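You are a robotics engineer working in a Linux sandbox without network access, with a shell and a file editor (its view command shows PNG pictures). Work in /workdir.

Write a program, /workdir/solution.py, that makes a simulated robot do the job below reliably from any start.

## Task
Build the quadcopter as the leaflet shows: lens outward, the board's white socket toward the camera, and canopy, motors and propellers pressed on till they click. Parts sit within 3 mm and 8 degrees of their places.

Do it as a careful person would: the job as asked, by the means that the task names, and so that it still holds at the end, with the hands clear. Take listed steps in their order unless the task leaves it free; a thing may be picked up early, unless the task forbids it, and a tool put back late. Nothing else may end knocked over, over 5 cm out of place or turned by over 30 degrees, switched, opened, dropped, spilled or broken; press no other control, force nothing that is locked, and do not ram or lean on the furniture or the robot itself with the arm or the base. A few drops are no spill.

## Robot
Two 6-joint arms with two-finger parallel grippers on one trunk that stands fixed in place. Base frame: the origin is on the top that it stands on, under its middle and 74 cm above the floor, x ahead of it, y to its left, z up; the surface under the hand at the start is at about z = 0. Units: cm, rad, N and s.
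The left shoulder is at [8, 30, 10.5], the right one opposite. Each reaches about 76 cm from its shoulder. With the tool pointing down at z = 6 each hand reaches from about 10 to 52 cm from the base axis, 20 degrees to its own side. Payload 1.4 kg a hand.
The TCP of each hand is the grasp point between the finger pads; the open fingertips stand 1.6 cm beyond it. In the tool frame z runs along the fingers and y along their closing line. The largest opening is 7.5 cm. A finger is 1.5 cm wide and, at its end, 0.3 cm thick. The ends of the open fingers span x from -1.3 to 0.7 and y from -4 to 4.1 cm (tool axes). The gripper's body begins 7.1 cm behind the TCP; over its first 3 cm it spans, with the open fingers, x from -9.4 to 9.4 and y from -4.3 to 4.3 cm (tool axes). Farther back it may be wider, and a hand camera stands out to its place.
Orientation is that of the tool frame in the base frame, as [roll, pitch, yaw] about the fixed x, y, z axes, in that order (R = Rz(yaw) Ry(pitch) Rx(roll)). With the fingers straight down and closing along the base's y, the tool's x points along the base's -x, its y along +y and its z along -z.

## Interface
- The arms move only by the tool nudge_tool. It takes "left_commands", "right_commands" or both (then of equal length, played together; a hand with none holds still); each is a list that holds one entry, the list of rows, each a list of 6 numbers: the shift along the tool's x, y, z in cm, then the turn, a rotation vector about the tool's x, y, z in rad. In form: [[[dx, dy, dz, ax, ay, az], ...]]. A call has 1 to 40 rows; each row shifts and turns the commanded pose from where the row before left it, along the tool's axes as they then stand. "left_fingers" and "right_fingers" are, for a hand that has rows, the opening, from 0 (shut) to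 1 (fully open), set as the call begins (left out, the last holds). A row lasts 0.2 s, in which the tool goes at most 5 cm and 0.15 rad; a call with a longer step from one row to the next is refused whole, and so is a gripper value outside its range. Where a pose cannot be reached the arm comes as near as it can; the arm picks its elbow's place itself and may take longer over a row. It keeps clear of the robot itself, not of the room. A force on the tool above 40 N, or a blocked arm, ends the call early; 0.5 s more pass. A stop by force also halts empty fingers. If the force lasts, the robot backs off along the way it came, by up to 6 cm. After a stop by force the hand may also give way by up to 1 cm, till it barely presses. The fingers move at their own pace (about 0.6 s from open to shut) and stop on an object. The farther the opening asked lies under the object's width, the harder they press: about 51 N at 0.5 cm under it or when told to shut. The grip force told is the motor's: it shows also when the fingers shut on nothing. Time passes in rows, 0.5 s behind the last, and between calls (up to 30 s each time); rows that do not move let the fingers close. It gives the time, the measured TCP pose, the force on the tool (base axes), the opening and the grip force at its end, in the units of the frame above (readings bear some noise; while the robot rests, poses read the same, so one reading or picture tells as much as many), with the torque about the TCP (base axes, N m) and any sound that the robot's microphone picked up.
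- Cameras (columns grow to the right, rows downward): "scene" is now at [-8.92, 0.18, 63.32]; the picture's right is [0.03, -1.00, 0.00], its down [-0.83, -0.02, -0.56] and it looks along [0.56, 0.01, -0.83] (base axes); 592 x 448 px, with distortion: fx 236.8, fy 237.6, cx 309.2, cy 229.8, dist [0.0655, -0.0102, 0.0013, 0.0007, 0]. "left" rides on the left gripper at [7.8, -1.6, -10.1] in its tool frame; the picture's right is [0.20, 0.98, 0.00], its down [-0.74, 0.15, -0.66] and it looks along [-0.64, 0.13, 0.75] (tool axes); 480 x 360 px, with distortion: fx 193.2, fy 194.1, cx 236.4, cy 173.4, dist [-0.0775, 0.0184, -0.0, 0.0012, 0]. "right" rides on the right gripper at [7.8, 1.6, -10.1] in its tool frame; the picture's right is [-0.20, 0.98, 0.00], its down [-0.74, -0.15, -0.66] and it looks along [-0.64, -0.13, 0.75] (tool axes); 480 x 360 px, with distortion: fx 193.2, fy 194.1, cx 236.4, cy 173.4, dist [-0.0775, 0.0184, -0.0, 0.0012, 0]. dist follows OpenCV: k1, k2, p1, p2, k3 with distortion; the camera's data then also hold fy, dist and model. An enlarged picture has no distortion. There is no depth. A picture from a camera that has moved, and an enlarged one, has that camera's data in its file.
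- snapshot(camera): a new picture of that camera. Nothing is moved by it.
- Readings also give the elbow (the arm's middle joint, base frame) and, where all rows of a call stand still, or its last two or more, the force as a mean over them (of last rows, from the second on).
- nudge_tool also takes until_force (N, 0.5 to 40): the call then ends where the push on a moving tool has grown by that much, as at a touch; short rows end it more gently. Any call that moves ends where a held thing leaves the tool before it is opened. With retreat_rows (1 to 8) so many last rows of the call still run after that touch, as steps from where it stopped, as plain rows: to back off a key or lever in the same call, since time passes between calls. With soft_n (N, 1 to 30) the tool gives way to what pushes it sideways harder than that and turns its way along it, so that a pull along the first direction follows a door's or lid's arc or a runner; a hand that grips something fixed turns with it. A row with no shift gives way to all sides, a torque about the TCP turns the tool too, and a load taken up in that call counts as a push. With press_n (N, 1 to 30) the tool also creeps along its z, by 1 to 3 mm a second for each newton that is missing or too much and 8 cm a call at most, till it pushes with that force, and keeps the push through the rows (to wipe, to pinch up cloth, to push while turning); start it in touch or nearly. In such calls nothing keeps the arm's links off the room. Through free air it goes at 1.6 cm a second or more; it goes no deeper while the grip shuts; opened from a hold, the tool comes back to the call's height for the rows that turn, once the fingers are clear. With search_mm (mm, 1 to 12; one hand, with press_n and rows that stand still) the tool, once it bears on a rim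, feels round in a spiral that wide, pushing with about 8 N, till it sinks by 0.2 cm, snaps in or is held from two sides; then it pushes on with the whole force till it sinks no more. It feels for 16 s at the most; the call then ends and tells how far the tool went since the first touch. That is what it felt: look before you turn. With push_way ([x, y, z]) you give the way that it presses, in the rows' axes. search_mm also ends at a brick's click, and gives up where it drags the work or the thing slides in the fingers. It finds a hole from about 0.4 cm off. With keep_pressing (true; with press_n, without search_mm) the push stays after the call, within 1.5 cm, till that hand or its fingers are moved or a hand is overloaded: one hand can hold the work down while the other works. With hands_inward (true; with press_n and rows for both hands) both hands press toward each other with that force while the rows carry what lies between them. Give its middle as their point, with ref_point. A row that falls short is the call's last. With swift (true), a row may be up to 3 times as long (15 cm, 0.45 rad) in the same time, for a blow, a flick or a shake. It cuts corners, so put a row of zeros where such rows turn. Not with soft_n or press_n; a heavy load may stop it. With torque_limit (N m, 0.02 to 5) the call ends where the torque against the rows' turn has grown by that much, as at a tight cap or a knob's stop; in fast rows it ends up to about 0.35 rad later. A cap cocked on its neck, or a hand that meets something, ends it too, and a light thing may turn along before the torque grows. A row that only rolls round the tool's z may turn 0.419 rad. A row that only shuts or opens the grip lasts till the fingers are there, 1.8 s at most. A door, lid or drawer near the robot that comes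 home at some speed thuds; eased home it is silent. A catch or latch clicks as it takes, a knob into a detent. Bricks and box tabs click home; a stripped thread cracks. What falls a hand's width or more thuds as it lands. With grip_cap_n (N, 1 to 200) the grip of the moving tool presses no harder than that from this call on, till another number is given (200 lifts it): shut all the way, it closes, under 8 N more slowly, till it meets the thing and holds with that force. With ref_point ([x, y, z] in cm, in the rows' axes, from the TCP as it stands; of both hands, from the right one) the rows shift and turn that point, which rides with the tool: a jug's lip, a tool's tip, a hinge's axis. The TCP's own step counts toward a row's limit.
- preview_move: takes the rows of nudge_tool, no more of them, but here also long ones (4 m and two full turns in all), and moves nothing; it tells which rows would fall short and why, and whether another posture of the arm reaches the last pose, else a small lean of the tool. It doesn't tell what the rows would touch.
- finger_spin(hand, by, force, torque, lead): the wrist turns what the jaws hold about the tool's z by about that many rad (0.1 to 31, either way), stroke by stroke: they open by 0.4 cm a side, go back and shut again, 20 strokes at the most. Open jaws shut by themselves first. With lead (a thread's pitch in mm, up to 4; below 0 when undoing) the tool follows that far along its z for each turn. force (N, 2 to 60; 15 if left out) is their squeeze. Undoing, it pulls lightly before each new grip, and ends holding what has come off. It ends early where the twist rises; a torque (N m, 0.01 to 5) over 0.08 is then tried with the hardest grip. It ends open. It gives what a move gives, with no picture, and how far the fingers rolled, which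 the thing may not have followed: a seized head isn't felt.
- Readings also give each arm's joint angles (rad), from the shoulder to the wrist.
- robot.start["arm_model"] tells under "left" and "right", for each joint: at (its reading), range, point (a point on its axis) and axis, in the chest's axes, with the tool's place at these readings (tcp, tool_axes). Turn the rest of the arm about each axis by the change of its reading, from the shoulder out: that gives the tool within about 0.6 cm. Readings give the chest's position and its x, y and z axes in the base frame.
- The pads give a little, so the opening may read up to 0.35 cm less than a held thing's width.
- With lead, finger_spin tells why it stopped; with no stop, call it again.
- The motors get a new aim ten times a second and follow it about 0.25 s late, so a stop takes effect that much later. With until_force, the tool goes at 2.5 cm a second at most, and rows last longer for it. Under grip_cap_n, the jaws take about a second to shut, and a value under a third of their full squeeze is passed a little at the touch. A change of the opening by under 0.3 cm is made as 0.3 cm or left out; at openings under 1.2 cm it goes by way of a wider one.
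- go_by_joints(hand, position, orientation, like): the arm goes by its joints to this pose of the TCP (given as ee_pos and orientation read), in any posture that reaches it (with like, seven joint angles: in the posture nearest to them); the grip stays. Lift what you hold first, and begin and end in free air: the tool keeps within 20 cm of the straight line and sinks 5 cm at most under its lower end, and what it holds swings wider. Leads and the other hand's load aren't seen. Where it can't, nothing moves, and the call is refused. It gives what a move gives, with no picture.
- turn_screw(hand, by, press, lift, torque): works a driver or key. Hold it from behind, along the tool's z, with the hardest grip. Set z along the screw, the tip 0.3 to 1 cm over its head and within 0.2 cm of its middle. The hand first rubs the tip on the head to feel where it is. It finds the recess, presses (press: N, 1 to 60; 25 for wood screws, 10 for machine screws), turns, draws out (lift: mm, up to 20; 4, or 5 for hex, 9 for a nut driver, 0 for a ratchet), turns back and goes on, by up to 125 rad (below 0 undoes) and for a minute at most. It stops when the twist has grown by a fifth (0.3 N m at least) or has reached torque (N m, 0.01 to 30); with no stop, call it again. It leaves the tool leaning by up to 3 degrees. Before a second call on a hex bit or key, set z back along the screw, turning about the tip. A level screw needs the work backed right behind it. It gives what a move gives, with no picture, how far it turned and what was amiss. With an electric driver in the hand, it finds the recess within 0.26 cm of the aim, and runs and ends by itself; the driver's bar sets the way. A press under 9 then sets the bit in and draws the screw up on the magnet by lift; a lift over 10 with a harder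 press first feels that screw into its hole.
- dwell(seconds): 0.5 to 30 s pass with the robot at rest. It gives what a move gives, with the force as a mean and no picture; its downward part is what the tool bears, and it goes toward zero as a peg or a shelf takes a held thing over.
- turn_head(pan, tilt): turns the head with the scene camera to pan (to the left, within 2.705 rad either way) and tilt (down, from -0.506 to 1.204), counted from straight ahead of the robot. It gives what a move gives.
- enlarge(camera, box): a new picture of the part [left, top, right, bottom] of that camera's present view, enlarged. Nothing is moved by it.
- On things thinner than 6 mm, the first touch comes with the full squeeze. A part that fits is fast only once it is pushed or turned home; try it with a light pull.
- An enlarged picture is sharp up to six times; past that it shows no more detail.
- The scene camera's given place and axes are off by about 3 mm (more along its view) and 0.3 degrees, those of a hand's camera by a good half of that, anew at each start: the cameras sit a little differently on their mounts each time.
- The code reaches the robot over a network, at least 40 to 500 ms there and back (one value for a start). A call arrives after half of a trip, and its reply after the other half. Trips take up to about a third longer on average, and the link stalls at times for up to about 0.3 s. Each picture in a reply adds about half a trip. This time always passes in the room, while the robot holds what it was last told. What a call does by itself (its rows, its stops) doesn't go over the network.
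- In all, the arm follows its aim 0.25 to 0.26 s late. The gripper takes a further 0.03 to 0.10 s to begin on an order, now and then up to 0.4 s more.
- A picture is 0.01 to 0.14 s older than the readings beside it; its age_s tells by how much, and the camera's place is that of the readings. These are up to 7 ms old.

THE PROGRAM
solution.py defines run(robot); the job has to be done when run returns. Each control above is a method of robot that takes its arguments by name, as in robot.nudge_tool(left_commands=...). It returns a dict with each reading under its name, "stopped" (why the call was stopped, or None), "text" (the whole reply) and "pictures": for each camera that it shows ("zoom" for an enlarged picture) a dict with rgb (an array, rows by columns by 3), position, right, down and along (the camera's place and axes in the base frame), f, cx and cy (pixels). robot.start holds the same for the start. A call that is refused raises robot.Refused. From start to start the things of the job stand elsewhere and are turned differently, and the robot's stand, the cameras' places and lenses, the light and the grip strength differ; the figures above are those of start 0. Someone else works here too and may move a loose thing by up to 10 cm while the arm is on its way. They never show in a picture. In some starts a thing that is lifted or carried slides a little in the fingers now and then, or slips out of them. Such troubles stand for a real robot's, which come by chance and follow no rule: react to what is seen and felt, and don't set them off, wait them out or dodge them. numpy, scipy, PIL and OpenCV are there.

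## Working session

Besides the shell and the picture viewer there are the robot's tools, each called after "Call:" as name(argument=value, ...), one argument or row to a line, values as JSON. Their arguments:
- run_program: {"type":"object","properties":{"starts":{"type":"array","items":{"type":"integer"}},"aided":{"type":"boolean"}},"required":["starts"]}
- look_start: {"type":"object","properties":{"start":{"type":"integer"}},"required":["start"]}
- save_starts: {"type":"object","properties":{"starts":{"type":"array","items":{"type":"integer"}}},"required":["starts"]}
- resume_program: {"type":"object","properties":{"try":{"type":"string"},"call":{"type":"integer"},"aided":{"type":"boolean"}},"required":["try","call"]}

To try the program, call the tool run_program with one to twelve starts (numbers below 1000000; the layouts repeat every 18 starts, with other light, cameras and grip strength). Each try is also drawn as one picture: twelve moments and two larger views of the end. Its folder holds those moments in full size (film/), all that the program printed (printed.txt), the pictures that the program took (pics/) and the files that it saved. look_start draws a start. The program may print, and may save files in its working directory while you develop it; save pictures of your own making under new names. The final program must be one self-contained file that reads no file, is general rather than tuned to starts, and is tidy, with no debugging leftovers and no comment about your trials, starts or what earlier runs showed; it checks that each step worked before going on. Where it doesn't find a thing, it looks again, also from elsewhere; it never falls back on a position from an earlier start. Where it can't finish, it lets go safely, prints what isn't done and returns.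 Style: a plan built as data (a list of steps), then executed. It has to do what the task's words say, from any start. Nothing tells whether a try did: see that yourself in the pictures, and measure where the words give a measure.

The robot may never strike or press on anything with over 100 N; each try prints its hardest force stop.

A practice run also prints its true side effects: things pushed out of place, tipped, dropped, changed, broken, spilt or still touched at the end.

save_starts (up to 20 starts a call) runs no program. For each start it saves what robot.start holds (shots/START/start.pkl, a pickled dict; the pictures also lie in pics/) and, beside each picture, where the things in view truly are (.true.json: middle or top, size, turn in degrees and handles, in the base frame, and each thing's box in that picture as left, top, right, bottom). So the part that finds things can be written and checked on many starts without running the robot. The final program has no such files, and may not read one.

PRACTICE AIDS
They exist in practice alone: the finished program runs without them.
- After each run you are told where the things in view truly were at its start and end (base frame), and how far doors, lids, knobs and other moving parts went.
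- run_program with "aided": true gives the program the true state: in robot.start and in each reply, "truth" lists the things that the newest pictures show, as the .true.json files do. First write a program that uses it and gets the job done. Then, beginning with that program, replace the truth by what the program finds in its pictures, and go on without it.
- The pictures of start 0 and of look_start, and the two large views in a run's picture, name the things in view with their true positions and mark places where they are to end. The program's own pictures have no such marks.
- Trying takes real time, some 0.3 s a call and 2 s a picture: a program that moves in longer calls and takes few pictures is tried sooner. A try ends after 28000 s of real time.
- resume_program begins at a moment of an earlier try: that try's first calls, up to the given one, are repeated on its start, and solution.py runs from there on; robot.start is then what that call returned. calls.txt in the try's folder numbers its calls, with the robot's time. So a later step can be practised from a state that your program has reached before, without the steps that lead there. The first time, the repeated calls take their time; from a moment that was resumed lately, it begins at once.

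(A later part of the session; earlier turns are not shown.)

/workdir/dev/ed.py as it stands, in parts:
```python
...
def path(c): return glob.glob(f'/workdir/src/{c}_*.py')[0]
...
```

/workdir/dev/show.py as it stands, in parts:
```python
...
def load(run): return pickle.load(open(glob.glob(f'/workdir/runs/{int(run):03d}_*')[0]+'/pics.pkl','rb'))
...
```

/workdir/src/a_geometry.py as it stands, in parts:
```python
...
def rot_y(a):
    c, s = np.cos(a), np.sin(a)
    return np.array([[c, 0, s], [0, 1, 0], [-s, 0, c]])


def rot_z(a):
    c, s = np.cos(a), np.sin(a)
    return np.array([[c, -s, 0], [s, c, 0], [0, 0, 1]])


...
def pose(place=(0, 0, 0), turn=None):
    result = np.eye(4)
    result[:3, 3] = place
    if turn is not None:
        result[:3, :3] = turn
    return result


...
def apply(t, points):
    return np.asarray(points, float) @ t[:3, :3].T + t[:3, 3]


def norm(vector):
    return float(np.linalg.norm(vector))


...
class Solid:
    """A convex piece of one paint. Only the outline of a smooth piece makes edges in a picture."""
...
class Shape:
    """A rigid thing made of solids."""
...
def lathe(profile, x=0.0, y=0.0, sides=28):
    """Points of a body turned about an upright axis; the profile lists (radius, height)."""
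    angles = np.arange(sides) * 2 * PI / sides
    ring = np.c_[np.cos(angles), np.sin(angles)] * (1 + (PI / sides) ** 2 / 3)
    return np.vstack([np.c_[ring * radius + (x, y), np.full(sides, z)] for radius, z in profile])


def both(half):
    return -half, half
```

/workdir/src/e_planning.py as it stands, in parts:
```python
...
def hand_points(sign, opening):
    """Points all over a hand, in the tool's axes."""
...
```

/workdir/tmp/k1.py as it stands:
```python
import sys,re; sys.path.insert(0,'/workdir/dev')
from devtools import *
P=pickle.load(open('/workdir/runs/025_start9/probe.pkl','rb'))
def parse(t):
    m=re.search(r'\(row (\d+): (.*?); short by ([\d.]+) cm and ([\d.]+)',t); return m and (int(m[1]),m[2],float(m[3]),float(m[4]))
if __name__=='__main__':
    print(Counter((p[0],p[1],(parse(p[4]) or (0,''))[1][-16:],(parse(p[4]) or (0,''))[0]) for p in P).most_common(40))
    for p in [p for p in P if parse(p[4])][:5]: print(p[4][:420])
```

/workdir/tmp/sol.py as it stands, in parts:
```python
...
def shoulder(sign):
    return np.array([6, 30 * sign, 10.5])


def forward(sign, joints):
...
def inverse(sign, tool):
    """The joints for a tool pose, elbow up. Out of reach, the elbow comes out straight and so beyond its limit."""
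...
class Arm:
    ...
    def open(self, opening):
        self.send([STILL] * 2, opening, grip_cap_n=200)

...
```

```bash
cd /workdir; ls runs/ | tail -20; ls runs/024_start45 | head -30; ls runs/024_start45/film | head -30; python3 tmp/k2.py
```

```text
020_start1
021_start32
021_start33
021_start34
021_start35
022_start40
022_start51
023_start36
023_start37
023_start38
023_start39
024_start41
024_start42
024_start43
024_start44
024_start45
024_start46
024_start47
024_start54
025_start9
calls.txt
film
film.png
fits
log.txt
pics
printed.txt
solution.py
state_0.pkl
state_10.pkl
state_111.pkl
state_19.pkl
state_198.pkl
state_246.pkl
state_28.pkl
state_328.pkl
state_375.pkl
state_421.pkl
state_454.pkl
state_58.pkl
state_651.pkl
state_84.pkl
00_0s.png
01_45s.png
02_83s.png
03_120s.png
04_172s.png
05_245s.png
06_341s.png
07_470s.png
08_658s.png
09_768s.png
10_905s.png
11_1035s.png
0 boundary 0  free 61 [0.3 0.9 1.  5. ]
1 boundary 257 [-3.  -2.7 -1.4  0.3  3.7] free 372 [-2.6 -1.2 -0.6  1.6]
2 boundary 1 [1.6 1.6 1.6 1.6 1.6] free 57 [-0.1  1.6  1.8  5. ]
3 boundary 14 [-1.  -0.4  0.8  2.   2.3] free 19 [0.  0.4 0.9 2.2]
4 boundary 4 [0.5 0.7 1.6 2.2 2.3] free 312 [0.4 2.  2.6 5. ]
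5 boundary 137 [-2.7 -2.  -0.9  2.2  3.6] free 515 [-2.4 -0.7 -0.1  3.3]
[  7.7 -15.5  14.2] x [ 0.7 -0.2  0.7] z [ 0.7 -0.2 -0.7] d3.7 1 [ -4.4  -3.6 -27. ] j [ 1.9  0.7  1.2  1.3  2.3 -1.5]
[15.2 10.9  4.8] x [ 0.8 -0.3  0.4] z [ 0.4 -0.2 -0.9] d3.6 5 [ -9.4  -4.3 -10.1] j [ 1.6 -0.5  2.6  0.8  2.  -1.9]
[-2.8 46.1  6.5] x [-0.8  0.1  0.6] z [-0.6  0.1 -0.8] d3.6 5 [ -5.1  -4.3 -10.1] j [-1.3 -0.4  2.6  1.   2.2 -1.4]
[  4.7 -15.    7.3] x [-0.7 -0.4  0.6] z [-0.5 -0.3 -0.8] d3.5 1 [-3.3  5.9 -5. ] j [1.3 0.5 1.7 0.8 1.  1.9]
[11.8 47.5  7.5] x [0.7 0.3 0.6] z [ 0.6  0.2 -0.8] d3.4 5 [-9.4  4.3 -8.6] j [-2.1 -0.4  2.6  1.   0.9  1.4]
[14.1 46.3  7.7] x [0.8 0.2 0.6] z [ 0.6  0.1 -0.8] d3.3 5 [-6.5  4.3 -7.1] j [-1.9 -0.4  2.6  1.1  0.9  1.4]
[11.  46.2  3.6] x [0.9 0.3 0.3] z [ 0.2  0.1 -1. ] d3.1 5 [ -9.4   4.3 -10.1] j [-1.8 -0.5  2.6  1.   1.3  1.7]
[ 8.6 11.1  3.4] x [ 0.8 -0.6  0.2] z [ 0.2 -0.1 -1. ] d3.0 5 [ -9.4  -4.3 -10.1] j [ 1.9 -0.5  2.6  0.9  1.8 -1.9]
[17.4  7.1  4.4] x [-0.4  0.6 -0.7] z [ 0.3 -0.6 -0.7] d2.9 5 [ 10.2   0.4 -13. ] j [ 1.1 -0.5  2.7  0.2  1.6  0.1]
[10.7  4.6  4.7] x [ 0.   0.7 -0.7] z [-0.  -0.7 -0.7] d2.8 5 [ 10.2  -3.6 -13. ] j [ 1.3 -0.5  2.7  0.2  1.3 -0.2]
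[16.5 44.   3.9] x [-0.7 -0.1 -0.7] z [ 0.7  0.1 -0.7] d2.7 5 [ -0.8  -3.6 -16.9] j [-1.4 -0.6  2.7  0.8  0.9 -1.2]
[15.6  8.6  4.1] x [-0.5  0.6 -0.6] z [ 0.4 -0.5 -0.8] d2.6 5 [ 10.2   0.4 -13. ] j [ 1.3 -0.5  2.7  0.4  1.8  0.3]
[13.4 47.3  5.6] x [0.9 0.2 0.5] z [ 0.4  0.1 -0.9] d2.5 5 [-9.4  6.  -6. ] j [-1.8 -0.4  2.6  1.   1.1  1.6]
[17.5 13.6  5. ] x [ 0.9 -0.2  0.4] z [ 0.4 -0.1 -0.9] d2.5 5 [ -9.4  -4.3 -10.1] j [ 1.5 -0.5  2.6  0.9  2.  -1.9]
```

View /workdir/runs/024_start45/film/10_905s.png

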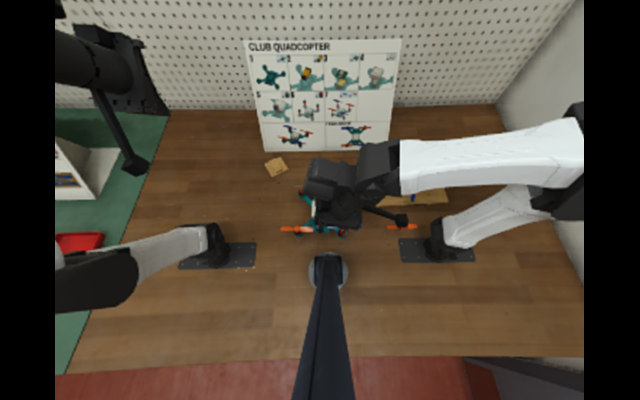

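```bash
cd /workdir; cat > tmp/k3.py <<'EOF'
import sys; sys.path.insert(0,'/workdir/tmp')
from k2 import *
from scipy.optimize import least_squares
def seg(P,a,b):
    d=b-a; t=np.clip(((P-a)@d)/(d@d+1e-9),0,1); return np.linalg.norm(P-a-t[...,None]*d,axis=-1)
def boxd(P,lo,hi):
    q=np.maximum(lo-P,P-hi); return np.linalg.norm(np.maximum(q,0),axis=-1)+np.minimum(q.max(-1),0)
ALL=[(b[0],b[1],b[2],1) for b in B]+[(f[0],f[1],inverse(1,f[1]),0) for f in F]
def hp(op,p):
    cuts=np.array(FINGER_CUTS)[::-1]
    base=hand_points(1,op); fing=base[base[:,2]>-6.5]
    def lat(xs,ys,zs,n): 
        g=np.stack(np.meshgrid(*[np.linspace(a,b,k) for (a,b),k in zip((xs,ys,zs),n)]),-1).reshape(-1,3); return g
    return np.vstack([fing[::2],lat((p[0],p[1]),both(p[2]),(-10.1,p[3]),(5,4,2)),lat((p[4],p[5]),both(p[6]),(p[7],-10.1),(3,3,6)),lat((p[8],p[9]),(-1.6-p[10],-1.6+p[10]),(p[11],p[12]),(2,2,2))])
H0=np.array([-9.4,0.7,4.3,-7.1,-8,-.8,3.6,-27,6.5,10.2,2,-13,-9.3])
Ts=np.array([a[1] for a in ALL]); Js=np.array([a[2] for a in ALL]); isb=np.array([a[3] for a in ALL])>0; ops=np.array([a[0] for a in ALL])
Ry=np.array([rot_z(-j[0]) for j in Js]); Ru=np.array([rot_z(-j[0])@rot_y(j[1]) for j in Js])
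def parts(x,h):
    pts={op:hp(op,h) for op in (3.0,7.5)}; L=np.array([pts[o] for o in ops]); P=np.einsum('nij,nkj->nki',Ts[:,:3,:3],L)+Ts[:,None,:3,3]
    Q=np.einsum('nji,nkj->nki',Ry,P-shoulder(1)); U=np.einsum('nji,nkj->nki',Ru,P-shoulder(1)-2*Ry[:,None,:,0])
    A=np.abs(P*[1,1,1]); Pm=P.copy(); Pm[...,1]=np.abs(Pm[...,1])
    d=[seg(P,np.array([x[0],0,0]),np.array([x[1],0,45]))-x[2],
       np.maximum(np.hypot(P[...,0],P[...,1])-x[3],P[...,2]-x[4]),
       boxd(Pm,np.array([6-x[5],30-x[6],-5]),np.array([6+x[5],30+x[6],x[7]])),
       boxd(Pm,np.array([6-x[8],30-x[8],-5]),np.array([6+x[8],30+x[8],x[9]])),
       seg(Q,np.array([x[10],-x[11],x[12]]),np.array([x[10],x[11],x[12]]))-x[13],
       seg(U,np.array([x[14],0,x[15]]),np.array([x[14],0,26.]))-x[16]]
    return np.array([k.min(1) for k in d])
X0=np.array([0,-10,3,5.2,1.5,4.5,10.3,.6,4,7,2,2,0,4,0,0,3.])
def res(v,free_hand):
    x,h=v[:len(X0)],(v[len(X0):] if free_hand else H0); d=parts(x,h).min(0)
    return np.r_[np.where(isb,d,np.minimum(d,0)),0.05*(x-X0),0.15*(h-H0)]
for fh in (0,1):
    v=least_squares(res,np.r_[X0,H0] if fh else X0,args=(fh,),loss='soft_l1',f_scale=0.5,diff_step=1e-2,max_nfev=40).x
    x,h=v[:len(X0)],(v[len(X0):] if fh else H0); D=parts(x,h); d=D.min(0); w=D.argmin(0)
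    print(x.round(1),h.round(1))
    for i in range(6):
        print(i,'B',(m:=isb&(w==i)).sum(),np.percentile(d[m],[0,5,25,50,75,95,100]).round(1) if m.any() else '','F',(m:=~isb&(w==i)).sum(),np.percentile(d[m],[0,2,5,10]).round(1) if m.any() else '')
EOF
time python3 tmp/k3.py
```

```text
[  2.9 -11.7   2.1   5.1   5.2   3.5  11.2   6.2   4.8   6.4   1.7   0.    0.9   4.   -0.6   0.    4.2] [ -9.4   0.7   4.3  -7.1  -8.   -0.8   3.6 -27.    6.5  10.2   2.  -13.   -9.3]
0 B 203 [-2.1 -1.4 -0.6  0.   0.6  2.   5. ] F 78 [-1.3 -0.9 -0.8 -0.3]
1 B 43 [-1.4 -1.  -0.1  0.1  0.2  1.   2.6] F 300 [-1.3 -0.2  0.2  0.6]
2 B 76 [-1.3 -1.  -0.3  0.1  0.4  0.9  1.8] F 563 [-1.1 -0.2  0.   0.5]
3 B 0  F 90 [-0.7  0.3  1.1  1.5]
4 B 76 [-1.2 -0.9 -0.4 -0.   0.6  1.7  2.2] F 208 [-1.3 -0.2  0.4  1. ]
5 B 15 [-0.7 -0.7 -0.2 -0.   0.3  0.8  1.2] F 97 [-0.9 -0.3  0.3  0.7]
[  2.3 -13.7   3.3   5.2   5.3   3.7  11.3   6.3   6.2   6.1   3.1   0.4   0.3   4.1  -0.6   0.3   5.7] [ -9.1  -2.9   3.6  -6.1  -5.   -3.3   5.4 -27.4   8.4   9.4   0.5 -12.6 -10.3]
0 B 210 [-1.3 -0.7 -0.3 -0.   0.3  1.5  2.7] F 107 [-2.4 -0.2  0.2  0.4]
1 B 38 [-0.5 -0.4 -0.1  0.   0.1  0.3  0.9] F 275 [-0.4  0.1  0.4  0.7]
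2 B 73 [-1.  -0.6 -0.2  0.1  0.3  0.6  1.2] F 432 [-0.6 -0.1  0.2  0.5]
3 B 3 [-0.3 -0.2 -0.   0.2  0.5  0.7  0.7] F 139 [-0.9  0.3  0.7  1.5]
4 B 37 [-0.6 -0.5 -0.2  0.1  0.3  0.7  1. ] F 236 [-0.6 -0.1  0.1  0.8]
5 B 52 [-0.9 -0.5 -0.2  0.   0.3  1.   1.2] F 147 [-0.8 -0.1  0.3  0.7]
real	4m5.478s
user	3m52.652s
sys	0m18.357s
```

```bash
cd /workdir; cat > tmp/k4.py <<'EOF'
import sys; sys.path.insert(0,'/workdir/tmp')
from k2 import *
def rs(mw,mx0,mx1,tw,r):
    mast = np.vstack([box((mx0,mx1), both(mw), (0, 1)), box((-14.5, -9), both(tw), (44, 45))])
    solids = [Solid(lathe([(5.1, 0), (5.1, 5.3)], sides=12), "robot"), Solid(mast, "robot")]
    for y in both(30):
        solids += [Solid(box((2.3, 9.7), (y - 11.3, y + 11.3), (0, 6.3)), "robot"),
                   Solid(lathe([(r, 0), (r, 15)], 6, y, 12), "robot")]
    return Shape(solids)
def own(j,op,R):
    turn=rot_z(-j[0]); up=pose(shoulder(1)+2*turn[:,0],turn@rot_y(j[1])); l=apply(inv(up)@forward(1,j),hand_points(1,op)); l[:,2]-=np.clip(l[:,2],0,26); return np.linalg.norm(l,axis=1).min()-R
def ev(sh,R):
    def near(op,T):
        pts=apply(T,hand_points(1,op)); d=[(pts@s.planes[:,:3].T+s.planes[:,3]).max(1).min() for s in sh.solids]+[own(inverse(1,T),op,R)]; return min(d),int(np.argmin(d))
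    nb,nf,no=[np.array([near(b[0],b[1]) for b in X]) for X in (B,F,O)]
    for i in range(7):
        print(' ',i,'B',(m:=nb[:,1]==i).sum(),np.percentile(nb[m,0],[5,50,75,90,100]).round(1) if m.any() else '','F',(m:=nf[:,1]==i).sum(),np.percentile(nf[m,0],[0,5,10]).round(1) if m.any() else '','O',(m:=no[:,1]==i).sum(),np.percentile(no[m,0],[5,50,75,90,100]).round(1) if m.any() else '')
    print('missed',(nb[:,0]>0.5).mean().round(2),(nb[:,0]>1.5).mean().round(2),'lost',(nf[:,0]<0.5).mean().round(2))
    return no
ev(rs(2.6,-3,5,2.6,4.8),4.6); no=ev(rs(3,-3,5.5,3,5.2),4.6)
for b,n in sorted(zip(O,no.tolist()),key=lambda x:-x[1][0])[:12]: print(b[1][:3,3].round(1),'x',b[1][:3,0].round(1),'z',b[1][:3,2].round(1),np.round(n,1),b[3])
EOF
time python3 tmp/k4.py; grep -h "out of reach" -r runs/024_start45/calls.txt | head -3 | cut -c1-600
```

```text
  0 B 29 [-1.2 -0.1  0.1  0.3  2.1] F 182 [-1.3 -0.2  0.2] O 0 
  1 B 219 [-2.1 -0.7 -0.3  0.3  3.8] F 175 [-1.9 -0.8 -0.5] O 3 [-1.2  0.9  1.9  2.5  2.9]
  2 B 22 [-0.5 -0.1  0.1  0.2  1.3] F 94 [-1.4 -0.   0.4] O 2 [0.5 0.6 0.7 0.8 0.8]
  3 B 0  F 1 [2.6 2.6 2.6] O 13 [0.2 1.5 5.5 6.6 7.3]
  4 B 51 [-1.2 -0.3  0.1  0.4  0.6] F 534 [-1.2 -0.2  0.2] O 0 
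  5 B 16 [-1.3 -0.5 -0.3 -0.2 -0.1] F 7 [0.9 1.4 1.9] O 0 
  6 B 76 [-1.4 -0.7 -0.2  0.1  0.7] F 343 [-1.9 -0.5  0.1] O 0 
missed 0.07 0.02 lost 0.16
  0 B 20 [-1.3 -0.1  0.   0.3  2.1] F 118 [-1.3 -0.2  0.2] O 0 
  1 B 229 [-2.4 -1.  -0.6 -0.   3.4] F 242 [-2.3 -1.1 -0.8] O 4 [-1.5  1.6  2.9  3.2  3.5]
  2 B 21 [-0.5 -0.1  0.1  0.2  1.3] F 92 [-1.4 -0.   0.5] O 2 [0.5 0.6 0.7 0.8 0.8]
  3 B 0  F 2 [2.2 2.3 2.3] O 12 [-0.1  1.2  5.3  6.4  7.3]
  4 B 51 [-1.2 -0.3  0.1  0.4  0.6] F 530 [-1.2 -0.2  0.2] O 0 
  5 B 34 [-1.5 -0.6 -0.3 -0.1  0.3] F 15 [-0.   0.2  0.3] O 0 
  6 B 58 [-1.4 -0.7 -0.3 -0.   0.7] F 337 [-1.9 -0.5  0.1] O 0 
missed 0.05 0.02 lost 0.18
[ 19.4 -22.1  17.3] x [-0.1  0.7 -0.6] z [ 0.1 -0.6 -0.8] [7.3 3. ] 12
[ 17.8 -22.   18.5] x [ 0.1  0.8 -0.6] z [-0.  -0.6 -0.8] [6.5 3. ] 12
[ -4.1 -20.3  18. ] x [ 0.6  0.5 -0.7] z [-0.5 -0.4 -0.7] [5.5 3. ] 12
[ -3.4 -18.3  14.3] x [ 0.8  0.4 -0.5] z [-0.4 -0.2 -0.9] [5.2 3. ] 12
[  4.9 -22.1  20.3] x [-0.2  0.8 -0.6] z [ 0.1 -0.6 -0.8] [3.5 1. ] 11
[  1.  -19.9  14.6] x [ 0.5  0.7 -0.5] z [-0.3 -0.4 -0.9] [2.9 3. ] 13
[ -0.5 -21.1  15.8] x [ 0.3  0.8 -0.5] z [-0.2 -0.5 -0.8] [2.7 1. ] 12
[  5.1 -22.3  17.4] x [-0.3  0.7 -0.6] z [ 0.3 -0.6 -0.8] [1.3 3. ] 12
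[ 12.2 -24.   15.3] x [-0.2  0.8 -0.6] z [ 0.2 -0.6 -0.8] [1.2 3. ] 12
[  4.8 -21.6   8.6] x [-0.4  0.6 -0.7] z [ 0.4 -0.6 -0.7] [0.8 2. ] 14
[ 16.3 -27.2  14.8] x [-0.2  0.7 -0.7] z [ 0.2 -0.7 -0.7] [0.8 3. ] 12
[ 11.  -23.   11.4] x [-0.3  0.7 -0.7] z [ 0.3 -0.6 -0.8] [0.6 3. ] 13
real	0m1.482s
user	0m1.633s
sys	0m0.036s
```

```bash
cd /workdir; cat dev/ed.py; cat dev/harness.py; cat dev/plan_test.py; cat dev/devtools.py; cat dev/build.py; cat dev/stat.py; python3 - <<'EOF'
import pickle
P=pickle.load(open('/workdir/runs/025_start9/probe.pkl','rb'))
print(P[0][4][:700]); print([p[4][:900] for p in P if 'fall short' in p[4]][0])
EOF
grep -a -h "out of reach" -r runs/024_start45/log.txt | head -3 | cut -c1-600
```

```text
import glob
def path(c): return glob.glob(f'/workdir/src/{c}_*.py')[0]
def sub(c,a,b):
    p=path(c); s=open(p).read(); assert s.count(a)==1,(p,s.count(a),a); open(p,'w').write(s.replace(a,b))
def between(c,a,b,new):
    p=path(c); s=open(p).read(); i=s.index(a); j=s.index(b,i) if b else len(s); open(p,'w').write(s[:i]+new+s[j:])
import sys, os, time, traceback; sys.path.insert(0,'/workdir/dev')
import devtools as D
from devtools import *
cv2.setNumThreads(1)
LOG=open('log.txt','w'); os.makedirs('fits',exist_ok=True); ST=dict(n=0,clock=0,fits=0,t0=time.time(),step=-1)
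def fmt(x):
    if isinstance(x,np.ndarray): return '['+' '.join('%.2f'%v for v in x.ravel())+']'
    if isinstance(x,(float,np.floating)): return '%.2f'%x
    return str(x)
def log(*a):
    if a[0]=='guess': a=a[:5]+(a[5][:3,3],'yaw%.0f tilt%.0f'%(np.degrees(yaw_of(a[5])),np.degrees(tilt_of(a[5]))))
    if a[0]=='=====': ST['step']+=1; dump(a[2]); a=a[:2]+('step',ST['step'],'call',ST['n'],'wall %.0f'%(time.time()-ST['t0']))
    if a[0]=='survey':
        _,pic,things=a; k=ST['fits']=ST['fits']+1; it=[t.body for t in things if t.kind in SEEN and pic.inside(pic.project(t.middle))]
        try: cv2.imwrite('fits/%04d.jpg'%k,draw(pic,it,gain=1.1)[:,:,::-1],[1,90]); save(k,pic,dict(things=[(t.kind,t.place,t.seat) for t in things]))
        except Exception as e: print('draw',e,file=LOG)
        a=('  #%d survey'%k,' '.join('%s(%.1f,%.1f,%.1f%s)'%(t.kind[:3],*t.middle,'' if is_upright(t.place) else 'L') for t in things if t.kind in SEEN and t.seat is None))
    if len(a)==7 and isinstance(a[2],Fit):
        tag,kind,fit,before,pic,shape,others=a; d=step_between(before,fit.pose); k=ST['fits']=ST['fits']+1
        try:
            im=np.clip(pic.rgb*1.15,0,255).astype('u1'); l=outline(pic,shape,fit.pose,others,700)
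            for (x,y),w in zip(l.pixels,l.weights): im[int(round(y)),int(round(x))]=(255,255,0) if w>.5 else (255,80,255)
            cv2.imwrite('fits/%04d.jpg'%k,im[:,:,::-1],[1,92])
            save(k,pic,dict(kind=kind,before=before,fit=fit.pose,others=[(next((n for n,s in SHAPES.items() if s is o[0]),None),o[1]) for o in others]))
        except Exception as e: print('draw',e,file=LOG)
        a=('  #%d'%k,tag,kind,'m%.2f n%d'%(fit.match,fit.seen),d[:3],np.degrees(d[3:]))
    print(*map(fmt,a),file=LOG,flush=True)
def save(k,pic,d):
    pickle.dump(dict(d,jpg=cv2.imencode('.jpg',np.clip(pic.rgb,0,255).astype('u1'),[1,97])[1],f=pic.f,centre=pic.centre,call=ST['n'],pose=pic.pose,width=ST.get('width'),tool=pic.hidden[0][1] if pic.hidden else None),open('fits/%04d.pkl'%k,'wb'))
D.log=log
class Proxy:
    def __init__(s,r): s.r=r; s.start=r.start; s.Refused=r.Refused; s.seen=set(r.start)|{h+" joints allow a turn about the tool's z of" for h in SIDES}
    def __getattr__(s,name):
        def f(**k):
            r=getattr(s.r,name)(**k); ST['n']+=1; ST['clock']=r.get('clock',ST['clock'])
            if name not in('enlarge','snapshot'):
                h='left' if 'left_commands' in k else 'right'; ST['width']=r[h+'_width']
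                extra={x:r[x] for x in r if x not in s.seen and x not in('truth','text') and 'mean force' not in x}
                opts={x:(round(v,2) if isinstance(v,float) else v) for x,v in k.items() if 'commands' not in x and x!='push_way'}
                print('%d t%.0f %s%d %s -> %s F%s w%.2f g%.0f %s %s'%(ST['n'],ST['clock'],h[0].upper(),len(k.get(h+'_commands',[[]])[0]),opts or '',fmt(np.array(r[h+'_ee_pos'])),' '.join('%.0f'%v for v in r[h+'_wrist_force']),r[h+'_width'],r[h+'_finger_force'],r.get('stopped') or '',extra or ''),file=LOG,flush=True)
            elif r.get('heard'): print('HEARD in picture',r['heard'],file=LOG,flush=True)
            return r
        return f
def dump(h):
    lens=lambda l:dict({k:v for k,v in l.items() if k!='rgb'},shape=l['rgb'].shape)
    st=dict(things=[(t.kind,t.place,t.seat) for t in h.things],arms=[(a.errors,a.doubt,a.mount) for a in h.arms],lens=dict(left=lens(h.arms[0].lens),right=lens(h.arms[1].lens),scene=lens(h.lens)),step=ST['step'])
    pickle.dump(st,open('state_%d.pkl'%ST['n'],'wb'))
STOCK=Counter(step.arguments[0] for step in PLAN if step.action is Job.build)
def restore(robot,path):
    st=pickle.load(open(path,'rb')); robot.start=dict(robot.start,pictures={k:dict(l,rgb=np.zeros(l['shape'],'u1')) for k,l in st['lens'].items()})
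    ST['n']=int(path.split('_')[-1][:-4]); ST['step']=st['step']-1
    h=Job(robot,STOCK); h.things=[]
    for k,p,s in st['things']:
        if k=='fence': continue
        t=Thing(k,p); t.seat=s; h.things.append(t)
    h.things.append(Thing('fence',pose(),fence(h.things)))
    h.frame=[t for t in h.things if t.kind=='frame'][0]
    for a,(e,d,m) in zip(h.arms,st['arms']): a.errors,a.doubt,a.mount=e,d,m
    return h,st['step']
def go(robot,state=None,last=99):
    robot=Proxy(robot)
    try:
        if state or last<99:
            h,first=restore(robot,state) if state else (Job(robot,STOCK),0)
            for step in PLAN[first:last+1]:
                log('=====',step.name,h)
                if not h.see_through(step): print('FAILED',step.name); h.give_up(); break
        else: run(robot)
    except Exception:
        log(traceback.format_exc()); print(traceback.format_exc()[-600:])
    print('calls',ST['n'],'clock',ST['clock'],'wall %.0f cpu %.0f'%(time.time()-ST['t0'],time.process_time()))
import sys,time,os; sys.path.insert(0,'/workdir/dev')
import devtools as D
from devtools import *
cv2.setNumThreads(1)
D.log=lambda *a: None
STOCK=Counter(step.arguments[0] for step in PLAN if step.action is Job.build)
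class R: start={}
def layout(s):
    f=f'/workdir/tmp/lay{s}.pkl'
    if not os.path.exists(f):
        d=pickle.load(open(f'/workdir/tmp/mos{s}.pkl','rb')); p=balanced(d['m'])
        b=Job.__new__(Job); b.stock=STOCK; b.things=[Thing('robot',pose())]; b.frame=None; b.arms=[]; b.overview=lambda:p
        b.look_over(); pickle.dump([(t.kind,t.place) for t in b.things if t.kind!='fence'],open(f,'wb'))
    things=[Thing(k,T) for k,T in pickle.load(open(f,'rb'))]
    return things+[Thing('fence',pose(),fence(things))]
def one(s,only=None):
    things=layout(s); arms=[Arm(R,side,None) for side in SIDES]
    fr=[t for t in things if t.kind=='frame'][0]; t0=time.time(); out=[]
    for st in PLAN:
        if st.action is not Job.build: continue
        kind,seat=st.arguments[0],pose(st.arguments[1])
        c=[t for t in things if t.kind==kind and t.seat is None]
        if not c: out.append(kind[:3]+' missing'); continue
        p=min(c,key=lambda t:(not is_upright(t.place),norm(t.middle-apply(fr.place,seat[:3,3])))); o=kind[:3]
        for n in range(5):
            m=Planner(arms,p,fr.place@seat,things).next_move()
            if m is None: o+=' NONE(%.0f,%.0f)'%tuple(p.middle[:2]); break
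            o+=' %s%s%.0f/%.0f[%.0f]'%(m.arm.side[0].upper(),'' if m.rest is None else '~',np.degrees(lean_of(m.start@m.grasp.tool)),np.degrees(lean_of(m.end@m.grasp.tool)),m.cost)
            p.place=m.end if m.rest is None else m.rest
            if m.rest is None: break
        p.place=fr.place@seat; p.seat=seat; out.append(o)
    return '%d (%.0f,%.0f) %.0fs '%(s%18,*fr.place[:2,3],time.time()-t0)+'; '.join(out)
if __name__=='__main__':
    from multiprocessing import Pool
    for r in Pool(2).imap(one,[18+int(a) for a in sys.argv[1:]] or range(18,36)): print(r,flush=True)
import glob, pickle, json, sys
def loadsrc(ns, upto='z'):
    for f in sorted(glob.glob('/workdir/src/*.py')):
        if f.split('/')[-1][0]<=upto: exec(compile(open(f).read(),f,'exec'),ns)
loadsrc(globals())
from show import grid, load
np.set_printoptions(precision=3,suppress=True,linewidth=170)
def draw(pic,items,k=1,gain=1.3,cols=((255,255,0),(255,0,255),(0,255,0),(255,255,255))):
    im=np.clip(pic.rgb*gain,0,255).astype('u1')
    if k!=1: im=cv2.resize(im,None,fx=k,fy=k,interpolation=cv2.INTER_CUBIC)
    for i,(sh,T) in enumerate(items):
        l=outline(pic,sh,T,[x for j,x in enumerate(items) if j!=i],count=900)
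        for (x,y),w in zip((l.pixels+0.5)*k-0.5,l.weights):
            im[int(round(y)),int(round(x))]=cols[i%4] if w>0.5 else (255,80,80)
    return im
def filepic(path):
    j=json.load(open(path.replace('.png','.json'))); j['rgb']=cv2.imread(path)[:,:,::-1].copy(); return j
def fitparams(build,params,free,groups,iters=4,reach=(6,4,3,3),verbose=True,sig=0.3,doubt=(1,1,1,.1,.1,.1)):
    """groups: list of [pictures, pose, others]; joint fit of poses and params"""
    P=dict(params)
    for it in range(iters):
        keys=set(G[4] if len(G)>4 else None for G in groups); B_=lambda Q:{k:(build(Q) if k is None else build(Q,k)) for k in keys}
        SH=B_(P); n=len(free); H=np.eye(n)/sig**2; g=-np.array([P[k]-params[k] for k in free])/sig**2
        SH2=[]
        for k in free:
            Q=dict(P);Q[k]+=0.004;SH2.append(B_(Q))
        for G in groups:
            key=G[4] if len(G)>4 else None; sh=SH[key]; sh2=[x[key] for x in SH2]
            pics,T=G[0],G[1]; oth=G[2] if len(G)>2 else ()
            f=fit_edges(pics,sh,T,np.array(G[3] if len(G)>3 else doubt),oth,reaches=(reach[it],),count=900);G[1]=T=f.pose
            Js=[];ws=[];rs=[]
            for p in pics:
                l=outline(p,sh,T,oth,900)
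                if not len(l.points): continue
                off,st=edge_candidates(p,l,reach[it])
                v=st*np.exp(-0.5*(off/(reach[it]/2.2))**2);su=v.sum(1)
                loc=apply(inv(T),l.points)
                # which edge each point lies on
                A=sh.ends[:,0];B=sh.ends[:,1]-A
                t=np.clip(np.einsum('nek,ek->ne',loc[:,None]-A,B)/(B*B).sum(1),0,1)
                e=np.linalg.norm(A+t[...,None]*B-loc[:,None],axis=2).argmin(1); t=t[np.arange(len(e)),e]
                Jp=np.zeros((len(e),n))
                for i,s2 in enumerate(sh2):
                    d=np.zeros((len(e),3))
                    for o in np.unique(sh.owner[e]):
                        m=sh.owner[e]==o; c=s2.solids[o].corners
                        for end,wt in((0,1-t[m]),(1,t[m])):
                            X=sh.ends[e[m],end]; d[m]+=wt[:,None]*(c[np.linalg.norm(X[:,None]-c,axis=2).argmin(1)]-X)
                    Jp[:,i]=((p.project(apply(T,loc+d))-l.pixels)*l.normals).sum(1)/0.004
                Js.append(np.c_[slopes(p,l,T[:3,3]),Jp]);ws.append(l.weights*su/(su+.15));rs.append((v*off).sum(1)/(su+1e-9))
            J=np.vstack(Js);w=np.concatenate(ws);r=np.concatenate(rs)
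            A=J.T@(J*w[:,None]);b=J.T@(w*r);A[:6,:6]+=np.diag(1/np.square(G[3] if len(G)>3 else doubt))
            K=A[6:,:6]@np.linalg.inv(A[:6,:6]);H+=A[6:,6:]-K@A[:6,6:];g+=b[6:]-K@b[:6]
            if verbose and it==iters-1: print('match %.2f rms %.2f'%(f.match,np.sqrt((w*r*r).sum()/w.sum())),end='; ')
        d=np.linalg.solve(H,g)
        for k,x in zip(free,d):P[k]+=x
    sd=np.sqrt(np.diag(np.linalg.inv(H)))
    if verbose: print('\n'+', '.join('%s=%.3f(%.3f)'%(k,P[k],s) for k,s in zip(free,sd)))
    return P

def toolpose(p,h):
    st=p['state']; return pose(st[h+'_ee_pos'],Rotation.from_euler('xyz',st[h+'_orientation']).as_matrix())

NAMES={'quadcopter frame':'frame','flight battery':'battery','flight board':'board','flight camera':'camera','quadcopter motor':'motor','orange propeller':'orange','blue propeller':'blue','white canopy':'canopy','board rest':'rest','propeller board':'plank','quadcopter leaflet':'leaflet'}
def truth_pose(t):
    k=NAMES.get(t['name']); c=np.array(t['centre'],float); yaw=np.radians(t['yaw'])
    if k is None: return None,None
    if k=='motor' and t['tilt']>45:
        R=rot_z(yaw)@rot_y(PI/2); return k,pose(c-R@[0,0,1.5],R)
    if k=='leaflet': yaw+=PI/2
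    z=t['foot_top_z'][0] if t['tilt']<2 else c[2]-t['size'][2]/2
    if k=='camera': c=c+rot_z(yaw)@[0,0.45,0]
    return k,pose([c[0],c[1],z],rot_z(yaw))
def truth_list(s):
    t=[]
    for h in('scene','left','right'):
        for x in json.load(open(f'/workdir/shots/{s}/pics/000_{h}.true.json'))['things']:
            if not any(y['centre']==x['centre'] and y['name']==x['name'] for y in t): t.append(x)
    return t
def loadfit(run,n):
    d=pickle.load(open(glob.glob(f'/workdir/runs/{int(run):03d}_*' if str(run).isdigit() else f'/workdir/runs/{run}')[0]+'/fits/%04d.pkl'%n,'rb'))
    P=d['pose']; p=Picture(dict(rgb=cv2.imdecode(d['jpg'],1),f=d['f'],cx=d['centre'][0]+.5,cy=d['centre'][1]+.5,position=P[:3,3],right=P[:3,0],down=P[:3,1],along=P[:3,2]))
    if d['tool'] is not None: p.hidden=[(finger_shape(round(d['width'],2)),d['tool'])]
    d['others']=[(SHAPES[k],T) for k,T in d['others'] if k]; return p,d
"""Joins src/*.py into solution.py, without the log(...) lines."""
import glob,re,sys,subprocess
HEAD='''"""Builds the quadcopter of the leaflet with two arms.

The scene camera finds the parts by fitting their shapes to its pictures. Each hand's camera then learns its arm's
errors, and guides the hand as it takes a part, stands it up or hands it on if need be, and puts it in its seat.
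"""
'''
parts=[]
for f in sorted(glob.glob('/workdir/src/*.py')):
    parts.append(''.join(l for l in open(f) if not re.match(r'\s*log\(',l)).strip('\n'))
text=HEAD+'\n\n\n'.join(parts)+'\n'
compile(text,'solution.py','exec'); assert not re.search(r'(?<![.\w])log\(',text)
out=sys.argv[1] if len(sys.argv)>1 else '/workdir/solution.py'
open(out,'w').write(text); print(out,len(text.splitlines()),'lines; longest',max(map(len,text.splitlines())))
import sys,glob,re
# one line a try: per step calls / blocked / troubles
for f in sorted(glob.glob(f'/workdir/runs/{int(sys.argv[1]):03d}_*/log.txt'),key=lambda f:int(f.split('start')[1].split('/')[0])):
    t=open(f).read(); s=int(f.split('start')[1].split('/')[0]); out=[]
    for b in t.split('===== ')[1:]:
        n=int(re.search(r'step (\d+)',b).group(1)); o=''
        if k:=b.count('blocked at'): o+=' blocked%d'%k
        if k:=b.count(' search '): o+=' search%d'%k
        for m in re.findall(r'^Trouble (.*)',b,re.M): o+=' T(%s)'%m.strip().replace('the ','')[:60]
        for m in re.findall(r'SEATED (\w+) \[(.*?)\] \[(.*?)\]',b):
            a=[float(x) for x in (m[1]+' '+m[2]).split()]
            if max(map(abs,a[:3]))>0.15 or max(map(abs,a[3:5]))>2.2 or abs(a[5])>3 and m[0]!='motor': o+=' S%s'%a
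        lo=[(float(m[3]),m) for m in re.findall(r'#(\d+) (\w+) (\w+) m([\d.]+)',b)]
        if lo and min(lo)[0]<0.6: o+=' low#%s:%s-%s-%s'%min(lo)[1]
        F=[(max(abs(int(x)) for x in m[1:]),m[0]) for m in re.findall(r'^(\d+) t\d+ .*? F(-?\d+) (-?\d+) (-?\d+)',b,re.M)]
        if F and max(F)[0]>33: o+=' F%d@%s'%max(F)
        H=set(re.findall(r"'heard': ([^}]*)",b)+re.findall(r'HEARD in picture (.*)',b))
        for h in H:
            if 'snap' not in h: o+=' H(%s)'%h[:40]
        if o: out.append('%d:%s'%(n,o))
    print(s,'L%d'%(s%18),' | '.join(out))
every row is in reach
left hand would fall short: row 10, 11, 12, 13, 14, 15 (row 10: the arm would meet the robot's body; short by 0.8 cm and 0.017 rad; another posture of the arm reaches the last pose)
128 t186 L10  -> [12.15 -0.17 6.22] F-1 1 -1 w1.80 g34  {'left hand out of reach, approached as far as the arm can': 'row 5 (row 5: joint 6 at its end (1 is at the shoulder); short by 0.5 cm and 0.087 rad)'}
459 t686 R1  -> [-1.20 -19.60 3.35] F1 -0 1 w3.09 g0  {'right hand out of reach, approached as far as the arm can': "row 1 (row 1: the arm would meet the robot's body; short by 0.6 cm and 0.0 rad)"}
461 t688 R1  -> [-1.20 -19.60 3.34] F-1 -1 0 w3.09 g0  {'right hand out of reach, approached as far as the arm can': "row 1 (row 1: the arm would meet the robot's body; short by 0.6 cm and 0.0 rad)"}
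```

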